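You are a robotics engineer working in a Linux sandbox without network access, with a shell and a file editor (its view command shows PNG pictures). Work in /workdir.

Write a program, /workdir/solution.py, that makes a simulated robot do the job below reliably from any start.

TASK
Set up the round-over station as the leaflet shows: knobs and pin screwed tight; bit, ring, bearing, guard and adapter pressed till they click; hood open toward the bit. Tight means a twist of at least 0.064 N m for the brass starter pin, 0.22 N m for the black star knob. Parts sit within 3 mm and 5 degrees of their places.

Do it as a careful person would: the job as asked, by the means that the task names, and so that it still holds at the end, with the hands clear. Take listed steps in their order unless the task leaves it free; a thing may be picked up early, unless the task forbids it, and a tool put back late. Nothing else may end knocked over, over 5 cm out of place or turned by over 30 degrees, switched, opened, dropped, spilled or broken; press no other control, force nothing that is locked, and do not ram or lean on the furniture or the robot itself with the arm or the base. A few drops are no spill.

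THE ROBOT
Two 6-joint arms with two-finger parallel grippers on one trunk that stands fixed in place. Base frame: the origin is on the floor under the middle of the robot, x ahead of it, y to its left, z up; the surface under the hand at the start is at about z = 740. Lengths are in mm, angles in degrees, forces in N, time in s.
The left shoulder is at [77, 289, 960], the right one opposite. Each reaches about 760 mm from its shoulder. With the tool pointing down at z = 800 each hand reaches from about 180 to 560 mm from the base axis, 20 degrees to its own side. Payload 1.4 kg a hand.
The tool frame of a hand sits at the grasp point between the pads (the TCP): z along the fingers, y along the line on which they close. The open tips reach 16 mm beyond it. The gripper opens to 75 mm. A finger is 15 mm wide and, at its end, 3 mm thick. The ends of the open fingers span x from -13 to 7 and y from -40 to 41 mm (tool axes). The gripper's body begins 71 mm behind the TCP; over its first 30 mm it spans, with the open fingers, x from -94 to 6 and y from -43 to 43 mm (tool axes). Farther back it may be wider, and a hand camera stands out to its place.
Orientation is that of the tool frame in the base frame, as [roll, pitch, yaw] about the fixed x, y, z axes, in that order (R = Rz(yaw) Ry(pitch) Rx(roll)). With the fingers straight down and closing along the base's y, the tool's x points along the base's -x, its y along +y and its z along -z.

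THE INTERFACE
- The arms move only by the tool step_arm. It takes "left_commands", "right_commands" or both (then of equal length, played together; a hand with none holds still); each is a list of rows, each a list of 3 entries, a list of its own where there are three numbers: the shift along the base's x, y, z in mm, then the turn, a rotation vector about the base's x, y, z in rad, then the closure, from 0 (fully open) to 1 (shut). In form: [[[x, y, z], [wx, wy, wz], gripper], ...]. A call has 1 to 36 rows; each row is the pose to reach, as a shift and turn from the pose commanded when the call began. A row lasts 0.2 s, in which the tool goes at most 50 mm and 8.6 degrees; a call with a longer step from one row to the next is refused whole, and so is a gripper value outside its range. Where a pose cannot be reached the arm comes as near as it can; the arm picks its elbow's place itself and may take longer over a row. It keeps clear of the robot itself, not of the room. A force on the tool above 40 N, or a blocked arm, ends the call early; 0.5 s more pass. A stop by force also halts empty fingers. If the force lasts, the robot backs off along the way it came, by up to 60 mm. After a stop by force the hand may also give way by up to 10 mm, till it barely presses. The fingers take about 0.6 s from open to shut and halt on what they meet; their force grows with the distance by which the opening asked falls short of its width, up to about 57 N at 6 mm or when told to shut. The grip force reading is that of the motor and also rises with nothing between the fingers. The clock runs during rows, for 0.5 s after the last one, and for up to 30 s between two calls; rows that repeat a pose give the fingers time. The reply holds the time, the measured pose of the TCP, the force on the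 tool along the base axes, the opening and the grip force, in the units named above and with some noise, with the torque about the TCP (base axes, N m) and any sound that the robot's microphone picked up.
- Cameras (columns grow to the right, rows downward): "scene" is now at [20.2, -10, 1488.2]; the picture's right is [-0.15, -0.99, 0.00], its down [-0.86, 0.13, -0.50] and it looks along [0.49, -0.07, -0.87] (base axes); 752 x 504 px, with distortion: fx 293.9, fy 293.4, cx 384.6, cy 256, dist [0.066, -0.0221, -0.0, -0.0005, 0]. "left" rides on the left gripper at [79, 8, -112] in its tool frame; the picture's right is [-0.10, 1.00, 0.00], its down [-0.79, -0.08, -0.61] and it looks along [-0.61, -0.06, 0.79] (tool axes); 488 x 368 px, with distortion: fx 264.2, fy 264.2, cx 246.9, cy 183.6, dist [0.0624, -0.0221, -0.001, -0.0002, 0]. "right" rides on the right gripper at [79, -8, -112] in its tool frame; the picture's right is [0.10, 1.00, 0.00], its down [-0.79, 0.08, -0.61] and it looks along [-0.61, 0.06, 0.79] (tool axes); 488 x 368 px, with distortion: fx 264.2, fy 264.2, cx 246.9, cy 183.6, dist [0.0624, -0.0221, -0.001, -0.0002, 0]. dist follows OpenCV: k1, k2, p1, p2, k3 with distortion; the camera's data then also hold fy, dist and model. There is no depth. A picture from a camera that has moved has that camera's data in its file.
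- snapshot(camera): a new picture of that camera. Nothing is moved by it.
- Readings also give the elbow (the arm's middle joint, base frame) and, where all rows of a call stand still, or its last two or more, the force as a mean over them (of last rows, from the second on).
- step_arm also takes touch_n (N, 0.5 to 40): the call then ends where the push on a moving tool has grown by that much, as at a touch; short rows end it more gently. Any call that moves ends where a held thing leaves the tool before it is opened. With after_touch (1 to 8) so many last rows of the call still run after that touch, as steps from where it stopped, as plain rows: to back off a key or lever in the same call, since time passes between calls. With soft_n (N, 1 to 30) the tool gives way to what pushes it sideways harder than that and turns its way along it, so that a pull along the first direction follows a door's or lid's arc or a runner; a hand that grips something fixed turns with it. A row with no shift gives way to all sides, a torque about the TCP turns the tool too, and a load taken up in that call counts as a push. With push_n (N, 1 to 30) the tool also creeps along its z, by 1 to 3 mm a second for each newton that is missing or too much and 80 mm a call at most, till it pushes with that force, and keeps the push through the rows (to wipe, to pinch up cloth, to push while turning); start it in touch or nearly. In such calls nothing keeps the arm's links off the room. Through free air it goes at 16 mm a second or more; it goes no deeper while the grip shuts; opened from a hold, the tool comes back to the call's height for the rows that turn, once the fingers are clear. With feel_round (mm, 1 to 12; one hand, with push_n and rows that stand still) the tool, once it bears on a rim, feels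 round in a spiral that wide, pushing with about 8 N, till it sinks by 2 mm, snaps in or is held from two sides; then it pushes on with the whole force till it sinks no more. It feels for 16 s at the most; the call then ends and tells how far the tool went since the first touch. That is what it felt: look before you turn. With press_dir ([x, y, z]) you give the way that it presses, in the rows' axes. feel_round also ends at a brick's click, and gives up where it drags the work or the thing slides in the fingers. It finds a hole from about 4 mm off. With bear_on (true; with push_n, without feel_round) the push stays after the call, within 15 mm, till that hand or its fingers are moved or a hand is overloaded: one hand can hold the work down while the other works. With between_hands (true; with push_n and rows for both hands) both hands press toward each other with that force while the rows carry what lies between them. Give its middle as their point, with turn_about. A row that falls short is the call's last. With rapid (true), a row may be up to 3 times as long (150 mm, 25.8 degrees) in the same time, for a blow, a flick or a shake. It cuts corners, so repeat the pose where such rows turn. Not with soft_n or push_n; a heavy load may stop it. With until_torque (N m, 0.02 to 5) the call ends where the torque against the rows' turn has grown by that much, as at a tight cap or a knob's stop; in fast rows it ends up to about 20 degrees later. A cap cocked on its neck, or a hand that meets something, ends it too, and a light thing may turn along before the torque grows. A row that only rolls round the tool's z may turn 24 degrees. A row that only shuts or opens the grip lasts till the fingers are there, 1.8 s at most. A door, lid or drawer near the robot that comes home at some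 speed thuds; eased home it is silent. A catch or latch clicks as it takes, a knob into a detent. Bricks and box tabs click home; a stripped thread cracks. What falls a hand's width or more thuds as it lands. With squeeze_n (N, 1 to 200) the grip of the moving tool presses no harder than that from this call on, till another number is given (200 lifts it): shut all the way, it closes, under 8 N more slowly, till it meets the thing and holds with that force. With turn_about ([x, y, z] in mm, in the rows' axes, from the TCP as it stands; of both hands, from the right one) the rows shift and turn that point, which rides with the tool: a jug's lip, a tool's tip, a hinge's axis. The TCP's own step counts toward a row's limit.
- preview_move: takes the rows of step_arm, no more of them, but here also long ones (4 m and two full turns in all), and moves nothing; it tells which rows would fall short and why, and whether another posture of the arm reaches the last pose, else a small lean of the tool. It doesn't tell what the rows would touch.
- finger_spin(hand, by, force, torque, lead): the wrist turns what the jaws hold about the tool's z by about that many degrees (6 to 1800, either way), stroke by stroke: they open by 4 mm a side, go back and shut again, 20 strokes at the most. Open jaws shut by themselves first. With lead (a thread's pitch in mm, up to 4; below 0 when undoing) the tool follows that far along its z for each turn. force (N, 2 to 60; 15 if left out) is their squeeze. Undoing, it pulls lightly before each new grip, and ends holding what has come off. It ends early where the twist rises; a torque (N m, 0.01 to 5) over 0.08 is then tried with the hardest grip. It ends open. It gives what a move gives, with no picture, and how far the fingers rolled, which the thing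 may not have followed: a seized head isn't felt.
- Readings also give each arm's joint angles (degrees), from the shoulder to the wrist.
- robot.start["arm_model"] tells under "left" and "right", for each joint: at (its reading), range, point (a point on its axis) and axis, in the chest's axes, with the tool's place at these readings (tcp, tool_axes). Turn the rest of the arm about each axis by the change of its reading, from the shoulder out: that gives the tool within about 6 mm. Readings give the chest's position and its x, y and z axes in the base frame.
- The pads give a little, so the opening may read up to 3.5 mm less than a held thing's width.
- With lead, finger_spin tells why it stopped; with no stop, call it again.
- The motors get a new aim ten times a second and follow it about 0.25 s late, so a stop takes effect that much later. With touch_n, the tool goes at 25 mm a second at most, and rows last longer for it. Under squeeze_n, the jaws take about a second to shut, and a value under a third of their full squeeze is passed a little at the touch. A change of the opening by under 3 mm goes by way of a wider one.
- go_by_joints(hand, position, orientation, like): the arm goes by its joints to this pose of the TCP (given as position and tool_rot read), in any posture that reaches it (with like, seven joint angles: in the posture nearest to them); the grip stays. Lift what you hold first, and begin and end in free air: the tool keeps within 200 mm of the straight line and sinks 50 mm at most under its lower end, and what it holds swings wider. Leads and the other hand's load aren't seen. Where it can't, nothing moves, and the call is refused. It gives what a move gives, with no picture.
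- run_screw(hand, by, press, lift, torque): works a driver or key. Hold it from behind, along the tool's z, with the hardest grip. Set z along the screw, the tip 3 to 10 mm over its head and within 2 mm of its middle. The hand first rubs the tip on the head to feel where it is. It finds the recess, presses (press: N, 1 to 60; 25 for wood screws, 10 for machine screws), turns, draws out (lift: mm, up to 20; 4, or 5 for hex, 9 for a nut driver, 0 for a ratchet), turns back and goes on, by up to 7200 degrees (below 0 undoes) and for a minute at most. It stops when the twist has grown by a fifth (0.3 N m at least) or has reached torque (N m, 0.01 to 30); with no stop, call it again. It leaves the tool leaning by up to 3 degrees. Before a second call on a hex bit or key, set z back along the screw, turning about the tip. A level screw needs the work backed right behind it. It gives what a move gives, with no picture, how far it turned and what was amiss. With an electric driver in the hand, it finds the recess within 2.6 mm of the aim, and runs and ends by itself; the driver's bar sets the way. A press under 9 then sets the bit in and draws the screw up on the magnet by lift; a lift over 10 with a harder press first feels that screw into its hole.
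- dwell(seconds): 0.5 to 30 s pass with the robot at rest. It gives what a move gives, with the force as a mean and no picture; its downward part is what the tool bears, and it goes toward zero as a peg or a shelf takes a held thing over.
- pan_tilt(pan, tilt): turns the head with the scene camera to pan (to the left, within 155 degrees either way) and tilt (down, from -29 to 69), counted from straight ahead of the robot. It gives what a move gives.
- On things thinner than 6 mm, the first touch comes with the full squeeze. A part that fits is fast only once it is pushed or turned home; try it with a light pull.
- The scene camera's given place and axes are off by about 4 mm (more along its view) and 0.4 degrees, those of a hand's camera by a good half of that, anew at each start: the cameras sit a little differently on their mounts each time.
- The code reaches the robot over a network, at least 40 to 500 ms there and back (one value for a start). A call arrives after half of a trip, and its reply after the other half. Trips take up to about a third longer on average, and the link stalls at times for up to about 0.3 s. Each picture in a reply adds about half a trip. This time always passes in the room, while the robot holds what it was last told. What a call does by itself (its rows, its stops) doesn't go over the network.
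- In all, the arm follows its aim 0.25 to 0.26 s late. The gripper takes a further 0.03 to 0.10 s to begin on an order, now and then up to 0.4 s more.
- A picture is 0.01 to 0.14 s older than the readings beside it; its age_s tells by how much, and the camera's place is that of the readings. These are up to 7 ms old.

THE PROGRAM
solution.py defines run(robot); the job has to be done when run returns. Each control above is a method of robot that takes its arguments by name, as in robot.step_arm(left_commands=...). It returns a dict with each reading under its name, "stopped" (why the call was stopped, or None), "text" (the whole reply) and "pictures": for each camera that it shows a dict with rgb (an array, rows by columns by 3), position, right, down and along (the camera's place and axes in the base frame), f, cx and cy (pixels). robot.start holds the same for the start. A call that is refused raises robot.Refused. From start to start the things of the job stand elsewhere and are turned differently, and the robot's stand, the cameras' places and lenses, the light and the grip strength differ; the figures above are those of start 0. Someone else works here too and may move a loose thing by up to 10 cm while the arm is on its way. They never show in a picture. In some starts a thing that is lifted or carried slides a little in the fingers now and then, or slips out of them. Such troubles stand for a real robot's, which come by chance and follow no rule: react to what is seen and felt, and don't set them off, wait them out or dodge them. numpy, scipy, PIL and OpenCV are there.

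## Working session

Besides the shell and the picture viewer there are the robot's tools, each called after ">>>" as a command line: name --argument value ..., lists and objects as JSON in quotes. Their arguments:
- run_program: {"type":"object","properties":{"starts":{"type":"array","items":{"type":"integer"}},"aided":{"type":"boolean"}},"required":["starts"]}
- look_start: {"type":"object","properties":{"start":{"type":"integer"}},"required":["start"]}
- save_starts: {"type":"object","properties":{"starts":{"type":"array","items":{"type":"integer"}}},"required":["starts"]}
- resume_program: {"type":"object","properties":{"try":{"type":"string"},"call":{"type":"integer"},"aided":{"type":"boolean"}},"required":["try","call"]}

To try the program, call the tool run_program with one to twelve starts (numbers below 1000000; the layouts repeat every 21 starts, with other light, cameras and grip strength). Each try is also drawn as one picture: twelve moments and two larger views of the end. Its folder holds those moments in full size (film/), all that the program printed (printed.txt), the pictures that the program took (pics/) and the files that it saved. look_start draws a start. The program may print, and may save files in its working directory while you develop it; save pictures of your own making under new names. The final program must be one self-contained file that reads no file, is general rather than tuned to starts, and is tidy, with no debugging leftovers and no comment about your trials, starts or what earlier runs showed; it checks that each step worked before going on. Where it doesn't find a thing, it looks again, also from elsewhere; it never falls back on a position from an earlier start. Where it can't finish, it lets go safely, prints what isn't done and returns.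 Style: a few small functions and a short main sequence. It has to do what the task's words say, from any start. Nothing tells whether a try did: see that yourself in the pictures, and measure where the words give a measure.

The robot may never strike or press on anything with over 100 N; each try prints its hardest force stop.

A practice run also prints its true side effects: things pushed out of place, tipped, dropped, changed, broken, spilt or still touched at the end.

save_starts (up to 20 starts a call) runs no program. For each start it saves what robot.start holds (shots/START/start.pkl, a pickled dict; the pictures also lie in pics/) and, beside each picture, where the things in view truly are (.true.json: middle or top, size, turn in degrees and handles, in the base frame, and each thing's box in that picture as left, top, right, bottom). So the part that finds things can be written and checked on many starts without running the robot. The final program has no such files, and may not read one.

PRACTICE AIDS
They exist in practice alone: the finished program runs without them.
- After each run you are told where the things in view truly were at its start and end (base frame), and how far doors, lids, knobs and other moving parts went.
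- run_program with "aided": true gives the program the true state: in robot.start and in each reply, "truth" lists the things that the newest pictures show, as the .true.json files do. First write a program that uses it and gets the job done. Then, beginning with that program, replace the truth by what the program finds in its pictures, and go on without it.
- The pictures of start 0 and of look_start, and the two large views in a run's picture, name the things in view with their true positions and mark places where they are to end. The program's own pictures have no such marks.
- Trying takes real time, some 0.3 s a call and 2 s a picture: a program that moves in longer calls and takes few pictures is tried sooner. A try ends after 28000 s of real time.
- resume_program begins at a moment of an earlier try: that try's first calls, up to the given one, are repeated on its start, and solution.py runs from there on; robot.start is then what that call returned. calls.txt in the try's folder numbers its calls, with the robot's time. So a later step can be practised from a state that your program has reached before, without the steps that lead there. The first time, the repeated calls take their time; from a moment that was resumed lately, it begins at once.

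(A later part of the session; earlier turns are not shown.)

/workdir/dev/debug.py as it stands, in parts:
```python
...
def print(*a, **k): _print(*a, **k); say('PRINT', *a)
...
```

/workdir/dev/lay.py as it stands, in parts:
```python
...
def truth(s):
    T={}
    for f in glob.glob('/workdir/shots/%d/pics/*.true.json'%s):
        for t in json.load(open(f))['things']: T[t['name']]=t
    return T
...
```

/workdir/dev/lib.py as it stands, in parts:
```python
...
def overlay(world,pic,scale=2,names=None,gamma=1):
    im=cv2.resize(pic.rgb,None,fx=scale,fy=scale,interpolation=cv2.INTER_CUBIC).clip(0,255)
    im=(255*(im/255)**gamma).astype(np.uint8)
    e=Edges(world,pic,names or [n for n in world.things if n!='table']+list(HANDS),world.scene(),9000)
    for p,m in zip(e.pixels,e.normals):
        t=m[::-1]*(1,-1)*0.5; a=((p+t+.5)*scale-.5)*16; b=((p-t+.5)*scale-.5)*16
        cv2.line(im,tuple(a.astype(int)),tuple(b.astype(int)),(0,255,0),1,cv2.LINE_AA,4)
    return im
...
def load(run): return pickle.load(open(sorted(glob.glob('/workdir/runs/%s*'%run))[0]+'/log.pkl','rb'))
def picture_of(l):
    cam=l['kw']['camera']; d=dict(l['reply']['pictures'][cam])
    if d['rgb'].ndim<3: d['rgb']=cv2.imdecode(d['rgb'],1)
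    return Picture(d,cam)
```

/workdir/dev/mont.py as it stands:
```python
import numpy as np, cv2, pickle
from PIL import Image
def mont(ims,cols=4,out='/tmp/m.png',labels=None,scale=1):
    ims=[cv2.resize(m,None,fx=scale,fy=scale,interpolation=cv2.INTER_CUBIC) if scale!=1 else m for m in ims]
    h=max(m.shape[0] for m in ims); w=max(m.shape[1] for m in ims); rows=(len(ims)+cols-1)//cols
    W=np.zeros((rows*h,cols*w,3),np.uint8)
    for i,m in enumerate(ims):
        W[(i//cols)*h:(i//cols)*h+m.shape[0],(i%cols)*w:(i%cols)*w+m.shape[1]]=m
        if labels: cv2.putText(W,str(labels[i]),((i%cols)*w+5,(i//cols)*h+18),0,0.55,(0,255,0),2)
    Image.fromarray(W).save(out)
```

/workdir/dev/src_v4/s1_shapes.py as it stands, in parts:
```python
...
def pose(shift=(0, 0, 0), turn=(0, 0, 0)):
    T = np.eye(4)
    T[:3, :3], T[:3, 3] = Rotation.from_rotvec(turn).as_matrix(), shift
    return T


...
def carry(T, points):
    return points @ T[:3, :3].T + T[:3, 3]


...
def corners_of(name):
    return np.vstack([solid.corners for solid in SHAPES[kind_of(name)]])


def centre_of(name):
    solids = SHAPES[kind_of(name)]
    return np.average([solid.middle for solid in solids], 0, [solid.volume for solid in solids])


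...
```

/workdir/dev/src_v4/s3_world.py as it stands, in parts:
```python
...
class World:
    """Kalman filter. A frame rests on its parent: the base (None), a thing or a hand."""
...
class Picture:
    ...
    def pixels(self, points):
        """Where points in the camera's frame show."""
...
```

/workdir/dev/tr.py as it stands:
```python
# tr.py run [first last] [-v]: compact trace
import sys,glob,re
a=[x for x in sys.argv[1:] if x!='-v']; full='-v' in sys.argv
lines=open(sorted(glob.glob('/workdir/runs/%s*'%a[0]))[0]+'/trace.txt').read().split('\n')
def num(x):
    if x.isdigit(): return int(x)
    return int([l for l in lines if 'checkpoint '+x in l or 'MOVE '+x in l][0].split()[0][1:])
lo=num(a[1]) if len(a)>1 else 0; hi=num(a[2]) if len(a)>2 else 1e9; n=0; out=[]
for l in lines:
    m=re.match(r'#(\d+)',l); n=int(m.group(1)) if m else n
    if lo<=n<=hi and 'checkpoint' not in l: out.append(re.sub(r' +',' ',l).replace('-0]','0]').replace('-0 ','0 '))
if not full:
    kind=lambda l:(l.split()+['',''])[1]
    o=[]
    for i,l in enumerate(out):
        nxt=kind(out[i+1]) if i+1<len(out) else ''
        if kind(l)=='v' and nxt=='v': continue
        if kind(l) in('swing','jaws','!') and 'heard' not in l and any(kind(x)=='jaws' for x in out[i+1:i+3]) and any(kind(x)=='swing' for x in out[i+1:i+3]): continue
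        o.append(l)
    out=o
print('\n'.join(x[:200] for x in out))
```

```bash
cd /workdir/dev; python3 tr.py 023_start122 "right knob" 900 | cut -c1-140 | grep -v " v " | sed 's/<[0-9]* [0-9]* 81[0-9] y[-0-9]* t0> //' | head -48; for s in 116 124; do echo == $s;  python3 tr.py 023_start$s guard | cut -c1-140 | head -34; done
```

```text
#546 look plate 0.84 left knob 0.95 (545.1 15.5 786.2 y-54.2 t0.3) <476 130 786 y14 t0>
#546 MOVE right knob right (460.4 123.2 814.3 y43.7 t30.0) > plate True (536.5 -185.3 841.6 y11.2 t30.0)
#551 look plate 0.78 holder 0.66 right knob 0.80 (464.8 127.5 758.2 y-4.3 t0.1) <476 130 786 y14 t0>
#556 look plate 0.78 holder 0.66 right knob 0.88 (464.8 127.4 758.2 y-4.3 t0.1) <476 130 786 y14 t0>
#566 jaws 32.4 [2 2 0]
#568 look plate 0.72 right knob 0.70 (469.3 131.8 800.3 y-5.0 t0.4) <479 133 829 y14 t1>
#568 insert
#571 look plate 0.76 right knob 0.83 (541.2 -184.4 827.9 y-36.9 t0.5) <555 -181 857 y-16 t1>
#573 look plate 0.67 right knob 0.82 (543.5 -183.4 805.9 y-36.7 t0.6) <557 -181 835 y-16 t1>
#581 look plate 0.73 right knob 0.64 (544.8 -182.6 790.5 y-36.6 t0.6) <558 -180 820 y-16 t0>
#583 look plate 0.73 right knob 0.73 (544.6 -183.2 801.0 y-36.2 t0.4) <558 -180 830 y-16 t0>
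#592 look plate 0.74 right knob 0.66 (545.4 -183.0 790.7 y-36.6 t0.9) <558 -180 820 y-16 t0>
#594 look plate 0.75 right knob 0.72 (544.7 -183.2 802.8 y-36.3 t0.3) <558 -180 832 y-16 t0>
#607 look plate 0.75 right knob 0.72 (545.2 -183.0 790.7 y-36.9 t0.6) <558 -180 820 y-16 t0>
#610 look plate 0.74 right knob 0.74 (543.0 -183.6 805.4 y-36.2 t0.2) <556 -181 834 y-16 t0>
#623 look plate 0.75 right knob 0.68 (545.4 -182.8 790.7 y-36.9 t0.7) <558 -180 820 y-16 t0>
#625 look plate 0.74 right knob 0.73 (541.4 -183.9 802.9 y-36.8 t0.6) <555 -181 832 y-16 t1>
#635 look plate 0.69 right knob 0.68 (545.3 -182.5 790.2 y-36.7 t0.5) <558 -180 820 y-16 t0>
#637 look plate 0.71 right knob 0.73 (541.7 -184.3 805.4 y-36.7 t0.4) <555 -181 835 y-16 t1>
#646 look plate 0.62 right knob 0.70 (545.7 -182.9 790.0 y-36.7 t0.8) <558 -180 820 y-16 t0>
#650 look plate 0.71 right knob 0.76 (539.6 -184.0 803.3 y-36.6 t0.5) <553 -182 832 y-16 t1>
#658 look plate 0.75 right knob 0.78 (545.5 -182.9 790.9 y-36.4 t0.6) <558 -180 820 y-16 t0>
#660 look plate 0.77 right knob 0.78 (542.9 -183.4 800.3 y-36.4 t0.2) <556 -181 830 y-16 t1>
#675 look plate 0.63 right knob 0.73 (545.7 -182.6 789.9 y-37.1 t0.7) <558 -180 820 y-16 t0>
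#677 look plate 0.72 right knob 0.75 (542.2 -183.6 802.5 y-36.9 t0.5) <555 -181 832 y-16 t1>
#687 look plate 0.73 right knob 0.71 (545.9 -182.7 790.4 y-36.6 t0.8) <558 -180 820 y-15 t0>
#690 look plate 0.66 right knob 0.70 (542.6 -183.9 805.5 y-36.6 t0.2) <555 -181 834 y-15 t1>
#703 look plate 0.66 right knob 0.74 (543.1 -185.0 794.1 y-36.9 t0.0) <556 -182 824 y-16 t0>
#706 look plate 0.74 right knob 0.69 (542.5 -185.3 804.8 y-36.8 t0.3) <555 -182 834 y-16 t1>
#717 look plate 0.63 right knob 0.75 (541.9 -183.4 793.9 y-36.9 t0.3) <554 -181 824 y-16 t1>
#721 look plate 0.63 right knob 0.76 (538.6 -184.2 801.8 y-36.8 t0.9) <551 -182 830 y-15 t1>
#733 look plate 0.75 right knob 0.73 (542.8 -183.4 794.9 y-36.7 t0.3) <555 -181 824 y-15 t0>
#734 PRINT Trouble: the right knob does not go in.
#734 withdraw
#734 insert
#737 look plate 0.77 holder 0.69 right knob 0.63 (463.4 125.3 797.6 y-4.4 t0.9) <473 126 825 y17 t2>
#739 look plate 0.72 holder 0.65 right knob 0.69 (463.5 125.4 778.5 y-4.2 t0.7) <474 127 807 y17 t1>
#751 look plate 0.88 holder 0.61 right knob 0.70 (466.5 129.8 757.9 y-4.3 t0.7) <476 130 786 y17 t0>
#755 look plate 0.77 holder 0.61 right knob 0.72 (461.0 124.1 777.7 y-4.2 t1.2) <471 125 806 y17 t2>
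#766 look plate 0.86 holder 0.62 right knob 0.76 (465.1 128.8 757.7 y-4.4 t0.5) <476 130 786 y17 t0>
#767 jaws 49.7 [1 1 1]
#768 MOVE right knob right (460.9 125.0 813.8 y43.7 t29.5) > plate True (536.6 -185.0 841.5 y11.2 t29.9)
#770 look plate 0.79 holder 0.65 right knob 0.78 (465.4 128.3 757.3 y-2.7 t0.7) <476 131 786 y17 t0>
#772 look plate 0.80 holder 0.62 right knob 0.85 (465.6 128.8 757.3 y-2.5 t0.4) <476 131 786 y17 t0>
#775 jaws 32.8 [2 2 1]
#777 look plate 0.74 right knob 0.64 (470.5 134.2 801.6 y-2.5 t0.7) <480 135 831 y17 t1>
#777 insert
#780 look plate 0.76 right knob 0.77 (541.5 -183.3 827.0 y-36.0 t0.5) <555 -181 856 y-17 t1>
== 116
#641 look plate 0.92 left featherboard 0.85 (457.7 55.7 829.8 y-0.5 t1.3) <455 62 830 y0 t0> <455 -122 830 y0 t0>
#641 MOVE guard left (455.9 202.5 799.2 y-13.1 t20.0) > fence True (450.2 -36.1 851.5 y-0.8 t19.9)
#643 look plate 0.87 holder 0.91 guard 0.82 (460.8 201.4 777.9 y-13.1 t0.1) <439 212 777 y-12 t0>
#644 v [0.3 -1.2 23.8|-0.1 0.0 -0.0] [0 0 1]
#645 look plate 0.85 holder 0.90 guard 0.85 (460.7 201.4 777.9 y-13.1 t0.1) <439 212 777 y-12 t0>
#647 v [1.0 0.3 -0.3|-0.1 0.0 0.1] [0 0 1]
#648 jaws 50.9 [-1 0 2]
#650 look plate 0.87 guard 0.92 (460.2 202.9 813.2 y-12.5 t2.2) <439 213 812 y-12 t0>
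#650 insert
#652 look plate 0.86 guard 0.85 (454.6 -33.8 871.9 y-0.4 t0.7) <436 -28 871 y0 t2>
#653 v [-0.6 1.0 17.5|0.2 0.3 0.4] [1 -1 0]
#654 look plate 0.84 guard 0.87 (454.7 -34.7 847.6 y-0.4 t0.4) <437 -29 846 y0 t2>
#661 v [0.0 0.2 2.6|-0.0 -0.2 0.3] [0 0 0]
#662 look plate 0.83 guard 0.83 (455.3 -36.0 833.0 y-0.6 t0.1) <437 -30 831 y0 t2>
#662 press
#663 ! heard snap
#663 push 8 (451.1 -35.4 849.4 y-0.7 t22.5) [-1 1 7] <-0.09 0.39 -0.02>
#663 let_go
#664 ! heard pop
#664 jaws 60.8 [-2 2 5]
#664 leave
#666 look plate 0.88 guard 0.78 (455.9 -35.9 831.4 y-1.0 t0.3) <437 -30 830 y0 t0>
#666 PRINT Trouble: the guard does not sit fast in its place.
#666 withdraw
#667 jaws 71.1 [0 0 -1]
#668 MOVE guard right (450.1 -35.8 852.7 y-1.0 t24.7) > fence True (449.4 -36.0 851.5 y-0.8 t24.9)
#673 look plate 0.84 guard 0.74 (455.7 -35.9 831.4 y-0.9 t0.3) <437 -30 830 y0 t0>
#674 v [-0.6 0.0 22.5|-0.2 0.4 0.1] [0 0 1]
#675 look plate 0.83 guard 0.76 (455.7 -36.0 831.4 y-0.9 t0.2) <437 -30 830 y0 t0>
#677 v [0.2 -0.0 0.1|0.0 -0.0 -0.0] [0 0 1]
#678 ! heard snap
#678 jaws 50.9 [1 1 3]
#678 press
#678 let_go
== 124
#724 look plate 0.91 left featherboard 0.88 (459.6 57.1 829.9 y-0.7 t1.5) <455 62 830 y0 t0> <455 -122 830 y0 t0>
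#724 MOVE guard left (470.2 163.4 799.5 y-3.2 t19.9) > fence True (452.0 -34.8 851.2 y-0.9 t20.0)
#726 look plate 0.78 holder 0.86 guard 0.74 (475.3 163.3 778.2 y-3.2 t0.2) <452 170 777 y-2 t0>
#727 v [0.8 -0.2 22.9|-0.0 0.0 0.4] [0 0 1]
#728 look plate 0.85 holder 0.90 guard 0.75 (475.3 163.3 778.2 y-3.2 t0.2) <452 170 777 y-2 t0>
#730 v [0.2 1.4 -0.2|-0.1 -0.1 0.3] [-1 0 0]
#731 jaws 51.2 [-2 0 1]
#733 look plate 0.82 guard 0.88 (476.1 164.8 812.4 y-2.9 t2.6) <453 171 811 y-2 t0>
#733 insert
#735 look plate 0.82 guard 0.83 (454.5 -34.1 869.4 y-0.7 t0.5) <434 -29 868 y1 t2>
#738 v [2.2 -2.0 19.0|-0.4 -0.4 0.3] [-1 1 -1]
#739 look plate 0.80 guard 0.83 (458.7 -36.9 848.8 y-0.6 t0.5) <439 -32 847 y1 t3>
#747 v [1.1 1.0 3.3|0.1 -0.0 0.1] [0 0 1]
#748 look plate 0.80 guard 0.83 (458.1 -34.5 833.2 y-0.9 t0.1) <437 -30 832 y0 t2>
#748 press
#749 ! heard snap
#749 push 8 (452.1 -33.8 849.5 y-1.2 t22.6) [-1 1 7] <-0.17 0.15 -0.05>
#749 let_go
#750 ! heard pop
#750 jaws 60.9 [0 0 8]
#750 leave
#752 look plate 0.83 guard 0.81 (457.7 -34.5 831.4 y-0.7 t0.6) <437 -30 830 y0 t0>
#752 PRINT Trouble: the guard does not sit fast in its place.
#752 withdraw
#753 jaws 70.9 [-1 1 -1]
#754 MOVE guard right (452.1 -34.6 852.7 y-0.8 t24.5) > fence True (451.4 -34.8 851.3 y-0.9 t25.0)
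#759 look plate 0.82 guard 0.80 (457.5 -34.5 831.5 y-0.6 t0.8) <437 -30 830 y0 t0>
#762 v [1.1 0.2 21.8|0.2 -0.1 -0.0] [0 0 1]
#763 look plate 0.81 guard 0.78 (457.4 -34.5 831.5 y-0.5 t0.9) <437 -30 830 y0 t0>
#765 v [1.6 -0.2 -0.1|-0.1 -0.3 -0.1] [0 0 1]
#766 jaws 51.0 [-2 -2 1]
#766 press
#767 ! heard snap
#767 push 8 (453.3 -35.3 850.4 y-0.9 t24.7) [-2 -1 8] <-0.10 0.07 -0.06>
```

```bash
cd /workdir/dev; cat > zo.py <<'E'
# zo.py name radius run:n run:-n ... zoomed crops about a thing
from lib import *
name=sys.argv[1].replace('_',' '); r=int(sys.argv[2]); ims=[]; C={}
for a in sys.argv[3:]:
    run,ns=a.split(':')
    if run not in C: C[run]={l['n']:l for l in load(run)}
    for n in eval('[%s]'%ns):
        l=C[run][abs(n)]; pic=picture_of(l); w=World(); vars(w).update(l['world']); sc=200/r
        p=pic.pixels(carry(inv(w.pose(pic.frame))@w.pose(name),centre_of(name)))
        im=overlay(w,pic,sc,gamma=.75) if n>0 else cv2.resize((255*(pic.rgb/255)**.75).astype(np.uint8),None,fx=sc,fy=sc,interpolation=cv2.INTER_CUBIC)
        ims.append((cv2.getRectSubPix(im,(400,400),tuple(map(float,(p+.5)*sc)))[::-1,::-1].copy(),'%s %d'%(run[-3:],n)))
mont([i for i,_ in ims],4,labels=[l for _,l in ims])
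E
python3 zo.py pin 50 023_start115:-98,98,-104,104 023_start111:-174,174,-183,183; python3 tr.py 023_start111 pin 195 | cut -c1-150 | head -40
```

```text
#126 look plate 0.78 bearing 0.89 (492.5 -77.5 787.9 y-60.6 t2.0) <490 -80 791 y-61 t0>
#126 MOVE pin right (439.2 198.0 787.4 y54.4 t40.1) > plate True (435.6 -145.5 809.4 y24.1 t40.0)
#128 look plate nan holder 0.73 pin 0.85 (443.4 204.2 758.0 y-5.6 t0.1) <442 201 769 y-6 t0>
#129 v [-0.5 0.2 23.8|-0.0 0.3 -0.2] [0 0 1]
#130 look plate nan holder 0.71 pin 0.76 (443.4 204.3 758.0 y-5.6 t0.1) <442 201 769 y-6 t0>
#132 v [-0.3 -0.3 0.4|0.0 0.1 -0.0] [-1 -1 1]
#133 jaws 12.7 [-2 -3 0]
#135 look plate nan pin 0.65 (447.6 210.6 789.2 y-5.6 t4.2) <442 203 801 y-6 t0>
#135 insert
#138 look plate 0.88 pin 0.53 (440.5 -145.6 821.7 y-36.5 t1.1) <432 -151 836 y-36 t4>
#139 v [0.9 -1.5 18.7|-0.3 -0.1 -0.5] [0 0 0]
#140 look plate 0.88 pin 0.45 (443.0 -144.2 798.6 y-36.5 t0.4) <434 -150 813 y-36 t5>
#147 v [6.2 2.7 3.7|0.8 -1.5 0.1] [-7 -3 13]
#148 look plate 0.86 pin 0.71 (447.9 -139.5 784.3 y-35.9 t1.4) <439 -146 798 y-35 t8>
#150 look plate 0.90 pin 0.53 (442.7 -142.0 797.9 y-36.1 t0.5) <435 -148 811 y-35 t6>
#159 v [6.6 2.8 3.9|0.6 -1.9 -0.1] [-6 -2 11]
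#160 look plate 0.86 pin 0.57 (447.9 -139.5 784.6 y-36.1 t1.9) <439 -146 797 y-33 t6>
#162 v [0.3 -0.6 19.5|0.0 0.4 -0.1] [1 0 0]
#163 look plate 0.88 pin 0.64 (441.4 -143.8 800.5 y-36.3 t2.7) <434 -149 812 y-33 t6>
#169 v [4.3 3.6 5.9|0.6 -1.1 0.1] [-2 -1 8]
#170 look plate 0.83 pin 0.56 (445.9 -139.9 786.3 y-36.2 t1.3) <439 -146 798 y-32 t7>
#173 v [-0.2 2.0 18.1|0.5 -0.2 0.2] [-1 -1 0]
#174 look plate 0.87 pin 0.58 (440.7 -141.5 797.8 y-36.0 t0.7) <434 -147 809 y-32 t6>
#182 v [5.9 1.0 6.5|0.3 -1.3 -0.1] [-5 -2 11]
#183 look plate 0.82 pin 0.64 (445.4 -141.7 786.4 y-36.3 t4.0) <439 -146 798 y-33 t8>
#185 look plate 0.89 pin 0.63 (439.1 -143.0 795.4 y-36.1 t3.1) <433 -148 807 y-33 t7>
#189 v [-1.6 -1.1 6.6|-0.0 0.2 0.0] [-2 -1 5]
#190 ! stopped stopped in row 4 (right hand): the force on the tool passed its limit 
#190 v [4.6 1.5 7.4|0.5 -1.3 -0.0] [-2 0 5]
#190 PRINT Trouble: the right hand is blocked.
#190 withdraw
#192 v [-0.1 -0.3 -2.6|-0.1 0.2 -0.0] [-7 -3 15]
#193 jaws 29.5 [-1 0 1]
#194 MOVE pin right (438.9 -144.5 814.7 y23.8 t26.2) > plate True (435.1 -145.5 810.1 y23.8 t25.0)
```

View /tmp/m.png

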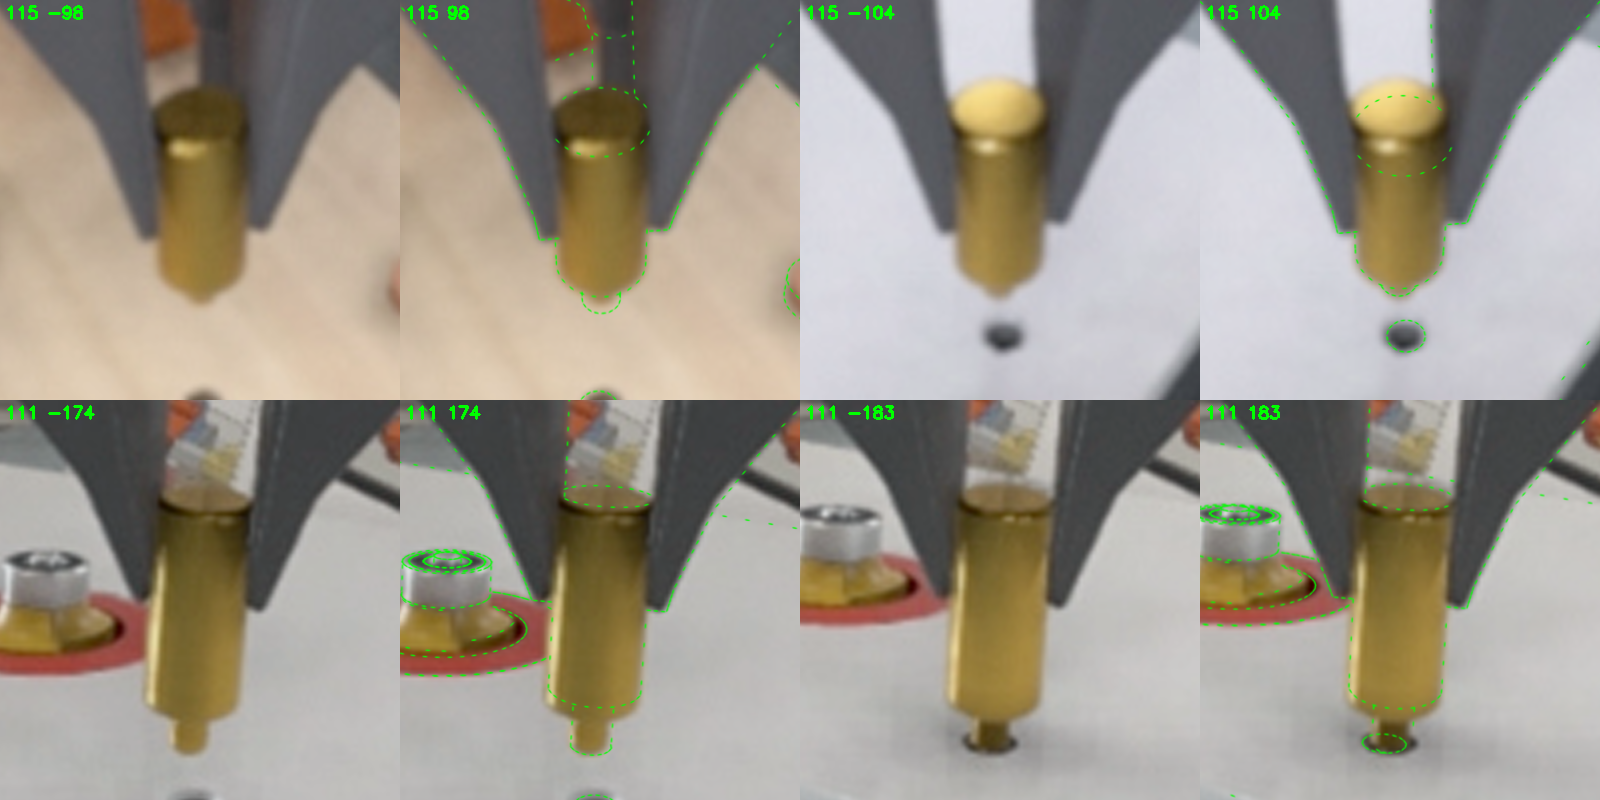

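```bash
cd /workdir/dev; ls *.py | tr '\n' ' '; python3 zo.py pin 45 023_start115:-187,-189,-196,189,-185,185,-176,176
```

```text
a.py att.py ba1.py ba2.py base.py build.py cam.py col.py core.py d1.py debug.py e5.py e6.py e6h.py e7.py e8.py e9.py ed.py exp2.py exp3.py exp4.py fing.py fing2.py geo.py h.py kin.py lag.py lay.py lay2.py lib.py mont.py moved.py oor.py ov.py pre.py scr.py se.py show.py slid.py so.py survey.py t1.py t2.py tr.py zo.py 
```

View /tmp/m.png

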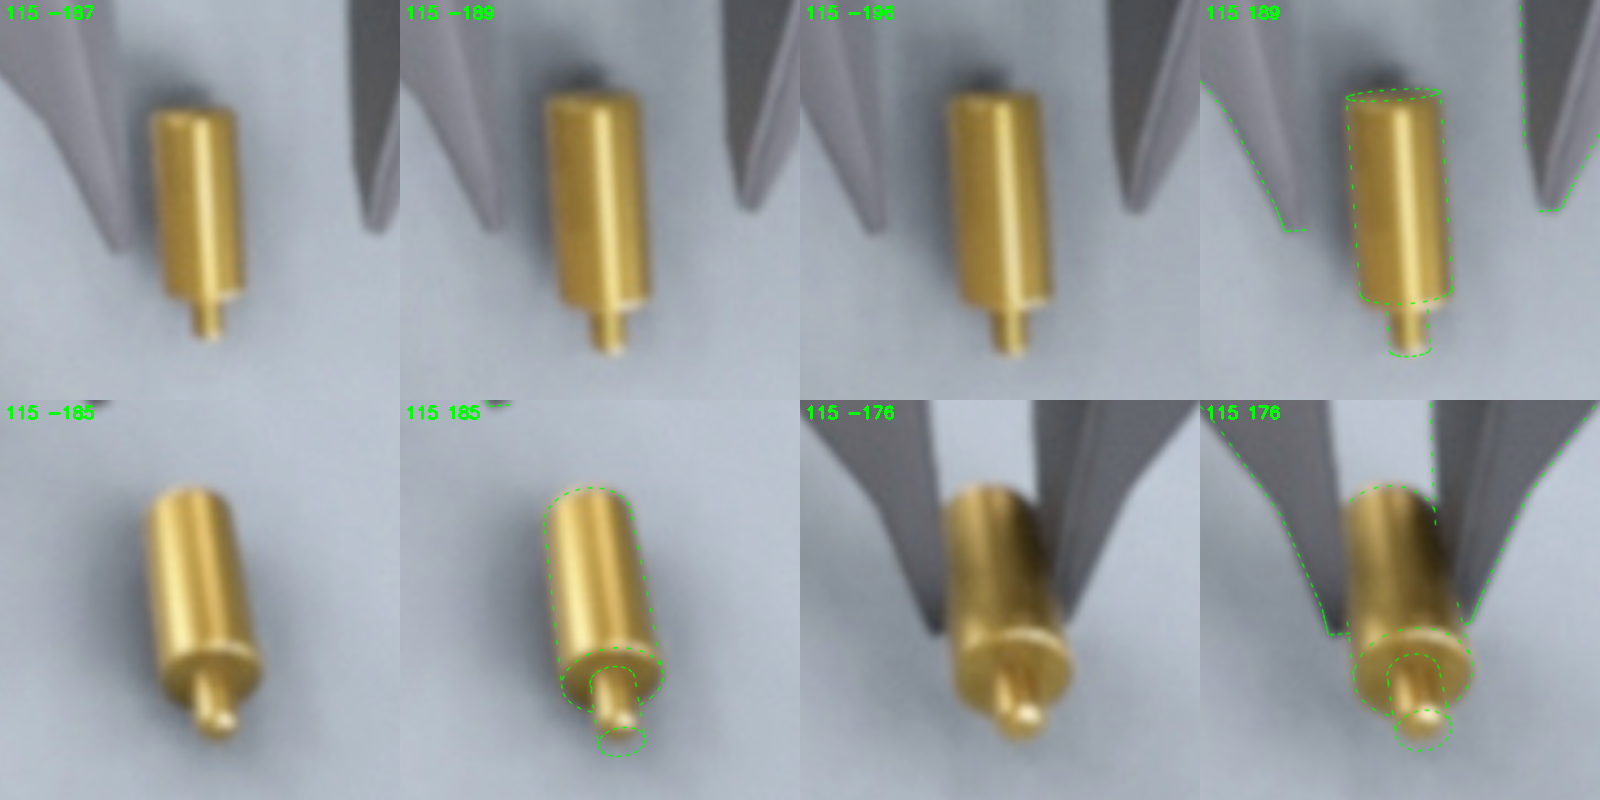

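```bash
cd /workdir/dev; python3 - <<'E'
from lay import *
T=truth(0)
for n,t in T.items(): print(n,{k:v for k,v in t.items() if k not in('name','box','centre')})
for k in ('bit','ring','bearing','pin','knob','fence','hood','adapter','featherboard','guard'): c=corners_of(k); print(k,np.ptp(c,axis=0),c.min(0))
E
du -sh ../runs; df -h /workdir | tail -1; free -g | head -2
```

```text
aluminium fence {'size': [280.0, 85.0, 59.0], 'yaw': 4.0, 'tilt': 0, 'foot_top_z': [740.0, 799.0]}
grey dust hood {'size': [59.0, 56.0, 54.0], 'yaw': -78.0, 'tilt': 0, 'foot_top_z': [740.0, 794.0]}
yellow featherboard {'size': [68.0, 27.0, 56.0], 'yaw': -83.0, 'tilt': 0, 'foot_top_z': [758.0, 814.0]}
yellow round-over bit {'size': [32.0, 32.0, 50.0], 'yaw': -83.0, 'tilt': 0, 'foot_top_z': [744.0, 794.0]}
red insert ring {'size': [56.0, 56.0, 7.0], 'yaw': -83.0, 'tilt': 0, 'foot_top_z': [766.0, 773.0]}
guide bearing {'size': [19.0, 19.0, 8.0], 'yaw': -83.0, 'tilt': 0, 'foot_top_z': [763.0, 771.0]}
brass starter pin {'size': [14.0, 14.0, 38.0], 'yaw': -83.0, 'tilt': 0, 'foot_top_z': [750.0, 788.0]}
orange bit guard {'size': [52.0, 63.0, 38.0], 'yaw': -83.0, 'tilt': 0, 'foot_top_z': [758.0, 796.0]}
blue hose adapter {'size': [40.0, 40.0, 45.0], 'yaw': -111.0, 'tilt': 0, 'foot_top_z': [740.0, 785.0]}
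black star knob {'size': [34.0, 34.0, 56.0], 'yaw': -83.0, 'tilt': 0, 'foot_top_z': [758.0, 814.0]}
drilled bit holder {'size': [160.0, 240.0, 46.0], 'yaw': -83.0, 'tilt': 0, 'foot_top_z': [740.0, 786.0]}
brown slat {'size': [217.0, 8.0, 28.0], 'yaw': 0.0, 'tilt': 0, 'foot_top_z': [746.0, 774.0]}
red slat {'size': [217.0, 8.0, 28.0], 'yaw': 0.0, 'tilt': 0, 'foot_top_z': [746.0, 774.0]}
bit [31.7 31.7 49.4] [-15.8 -15.8   0. ]
ring [55.4 55.4  6.4] [-27.7 -27.7   0. ]
bearing [18.9 19.   7.4] [-9.4 -9.5  0. ]
pin [13.5 13.6 38. ] [-6.7 -6.8 -9. ]
knob [32.  32.9 55.5] [-14.7 -16.5   0. ]
fence [ 84.8 280.   58.9] [ -58.4 -140.     0. ]
hood [56.3 58.4 54. ] [-28.  -29.2   0. ]
adapter [39.2 39.2 44.9] [-19.6 -19.6   0. ]
featherboard [26.4 67.4 55.2] [-18.4 -33.7 -28. ]
guard [61.8 50.8 37.1] [-53.8 -25.4 -19.4]
3.3G	../runs
/dev/vda        252G  4.8G   77G   6% /
               total        used        free      shared  buff/cache   available
Mem:               3           0           3           0           0           3
```

```bash
cd /workdir/dev; python3 zo.py right_featherboard 90 023_start119:-888,888,-966,966,-878,878 023_start109:-560,560 2>&1 | tail -1; grep -n "featherboard 0" ../runs/023_start109/trace.txt | head -12 | cut -c1-120
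```

```text
KeyError: 'camera'
452:#549   look plate nan holder 0.89 right featherboard 0.93 (634.3 198.2 786.1 y2.8 t0.1) <626 277 786 y3 t0> <630 195
457:#554   look plate nan holder 0.81 right featherboard 0.94 (634.2 198.2 786.1 y2.8 t0.1) <626 277 786 y3 t0> <630 195
463:#561   look plate nan right featherboard 0.91 (634.9 197.4 819.9 y2.0 t0.3) <626 277 786 y3 t0> <631 195 819 y2 t0>
465:#564   look plate 0.88 right featherboard 0.77 (456.5 -118.4 882.2 y1.4 t0.7) <626 277 786 y3 t0> <449 -121 882 y2 t
468:#567   look plate 0.86 right featherboard 0.78 (460.2 -121.9 848.0 y1.1 t1.0) <626 277 786 y3 t0> <453 -124 848 y2 t
477:#576   look plate 0.82 right featherboard 0.82 (463.3 -119.1 829.6 y-0.0 t0.2) <626 277 786 y3 t0> <455 -122 830 y0 
481:#580   look plate 0.84 right featherboard 0.93 (463.5 -119.3 829.6 y1.1 t0.9) <626 277 786 y3 t0> <455 -122 830 y0 t
484:#582   look plate nan holder 0.83 left featherboard 0.88 (629.8 280.4 786.1 y3.0 t0.0) <626 277 786 y3 t0> <455 -122
487:#585   look plate nan holder 0.91 left featherboard 0.85 (629.9 280.4 786.1 y3.0 t0.0) <626 277 786 y3 t0> <455 -122
493:#592   look plate nan left featherboard 0.88 (626.3 278.5 820.1 y1.4 t0.9) <622 277 818 y2 t1> <455 -122 830 y0 t0>
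495:#594   look plate 0.89 left featherboard 0.85 (455.2 67.2 876.2 y1.8 t0.9) <449 64 876 y3 t2> <455 -122 830 y0 t0>
498:#597   look plate 0.89 left featherboard 0.90 (458.1 64.7 848.6 y0.8 t0.3) <451 62 849 y2 t1> <455 -122 830 y0 t0>
```

View /tmp/m.png

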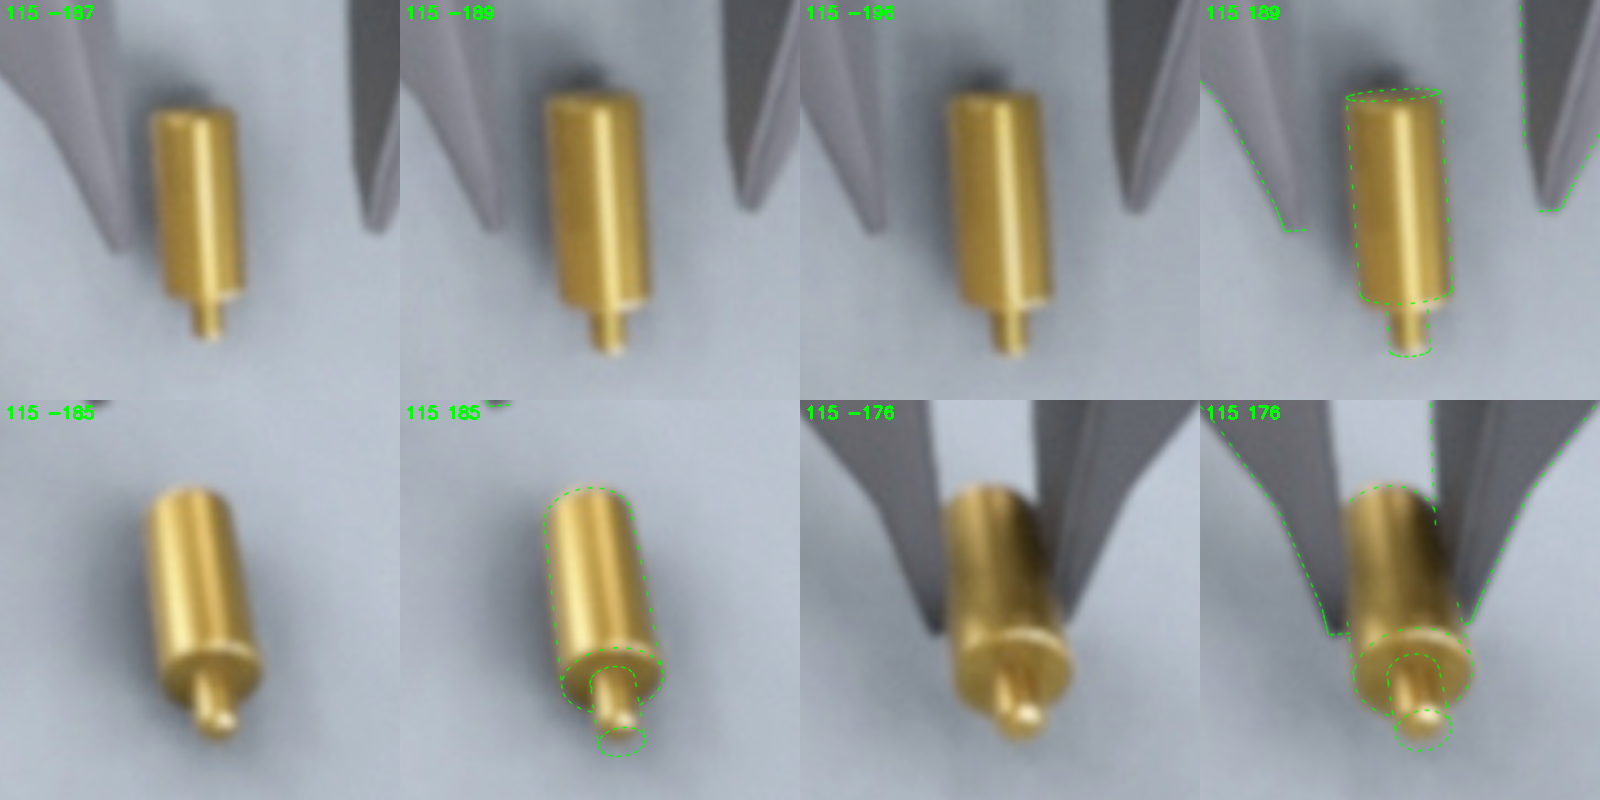

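```bash
cd /workdir/dev; python3 zo.py right_featherboard 80 023_start119:-888,888,-966,966,-878,878 023_start109:-567,567 2>&1 | tail -1
```

```text
(no output)
```

View /tmp/m.png

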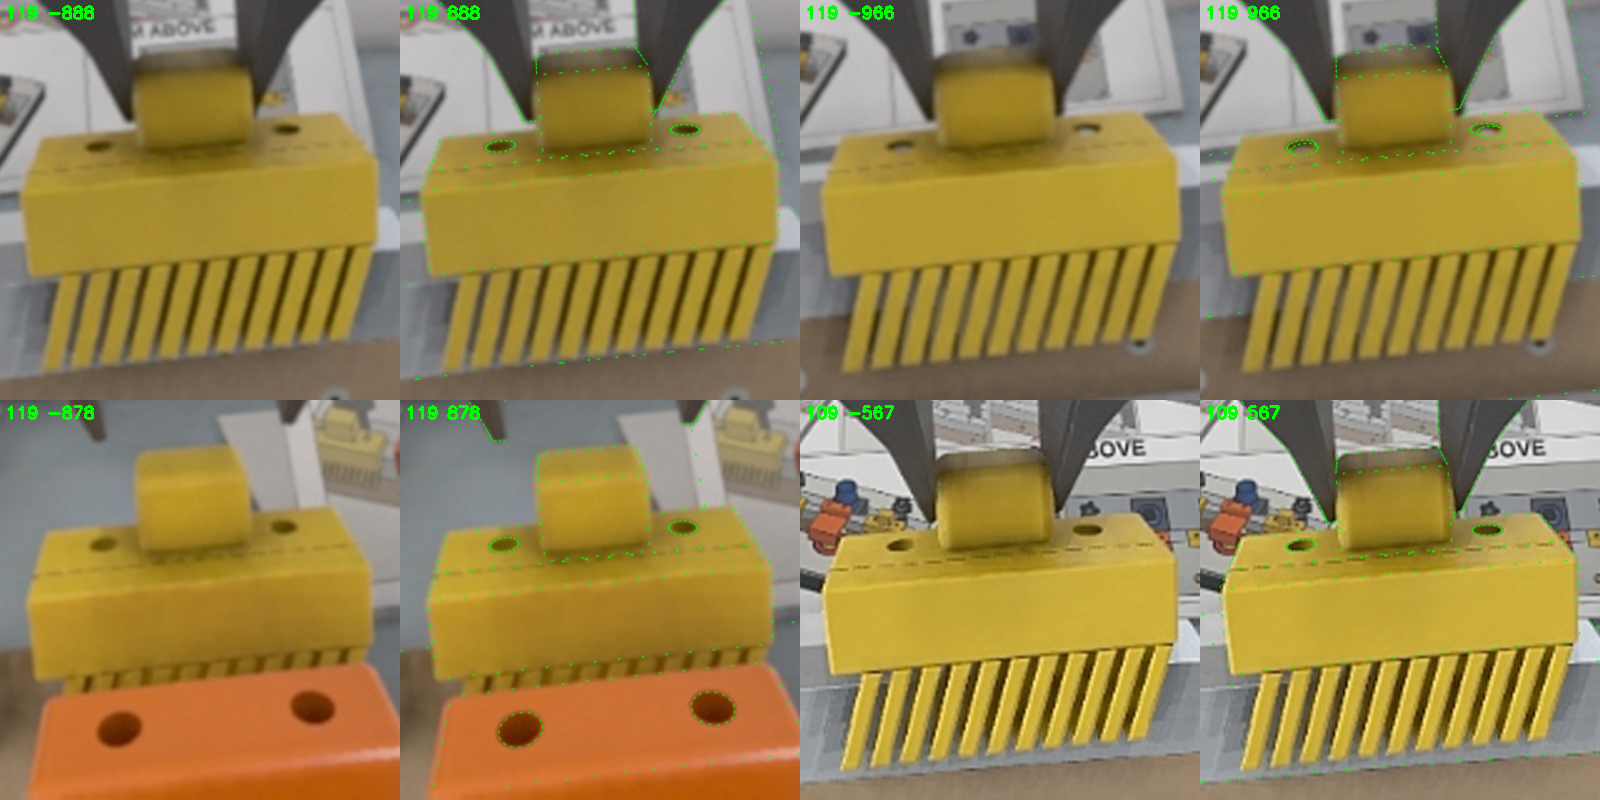

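```bash
cd /workdir/dev; grep -n " ring 0" ../runs/023_start109/trace.txt | head -7 | cut -c1-120; python3 zo.py ring 70 022_start12:-65,65,-235,235 023_start109:-52,52,-50,50 2>&1 | tail -1
```

```text
48:#41   look plate 0.93 holder 0.86 ring 0.74 (551.2 277.6 765.9 y3.3 t0.2) <555 273 769 y3 t0> <441 180 767 y3 t0>
50:#43   look plate nan holder 0.83 ring 0.76 (551.6 277.3 765.9 y3.3 t0.2) <555 273 769 y3 t0> <441 180 767 y3 t0>
54:#48   look plate 0.92 ring 0.88 (552.3 278.6 800.0 y3.3 t0.8) <555 274 803 y2 t0> <441 180 767 y3 t0>
56:#50   look plate 0.89 ring 0.89 (438.3 -24.0 816.1 y-34.9 t0.2) <439 -29 819 y-36 t1> <441 180 767 y3 t0>
58:#52   look plate 0.90 ring 0.85 (436.8 -25.0 789.3 y-35.0 t0.4) <437 -30 792 y-36 t1> <441 180 767 y3 t0>
65:#59   look plate 0.76 ring 0.80 (439.6 -25.7 776.6 y-35.6 t0.4) <440 -31 780 y-37 t1> <441 180 767 y3 t0>
75:#68   look plate 0.86 ring 0.90 (438.3 -24.4 774.6 y-35.7 t0.8) <440 -30 776 y-36 t0> <441 180 767 y3 t0>
```

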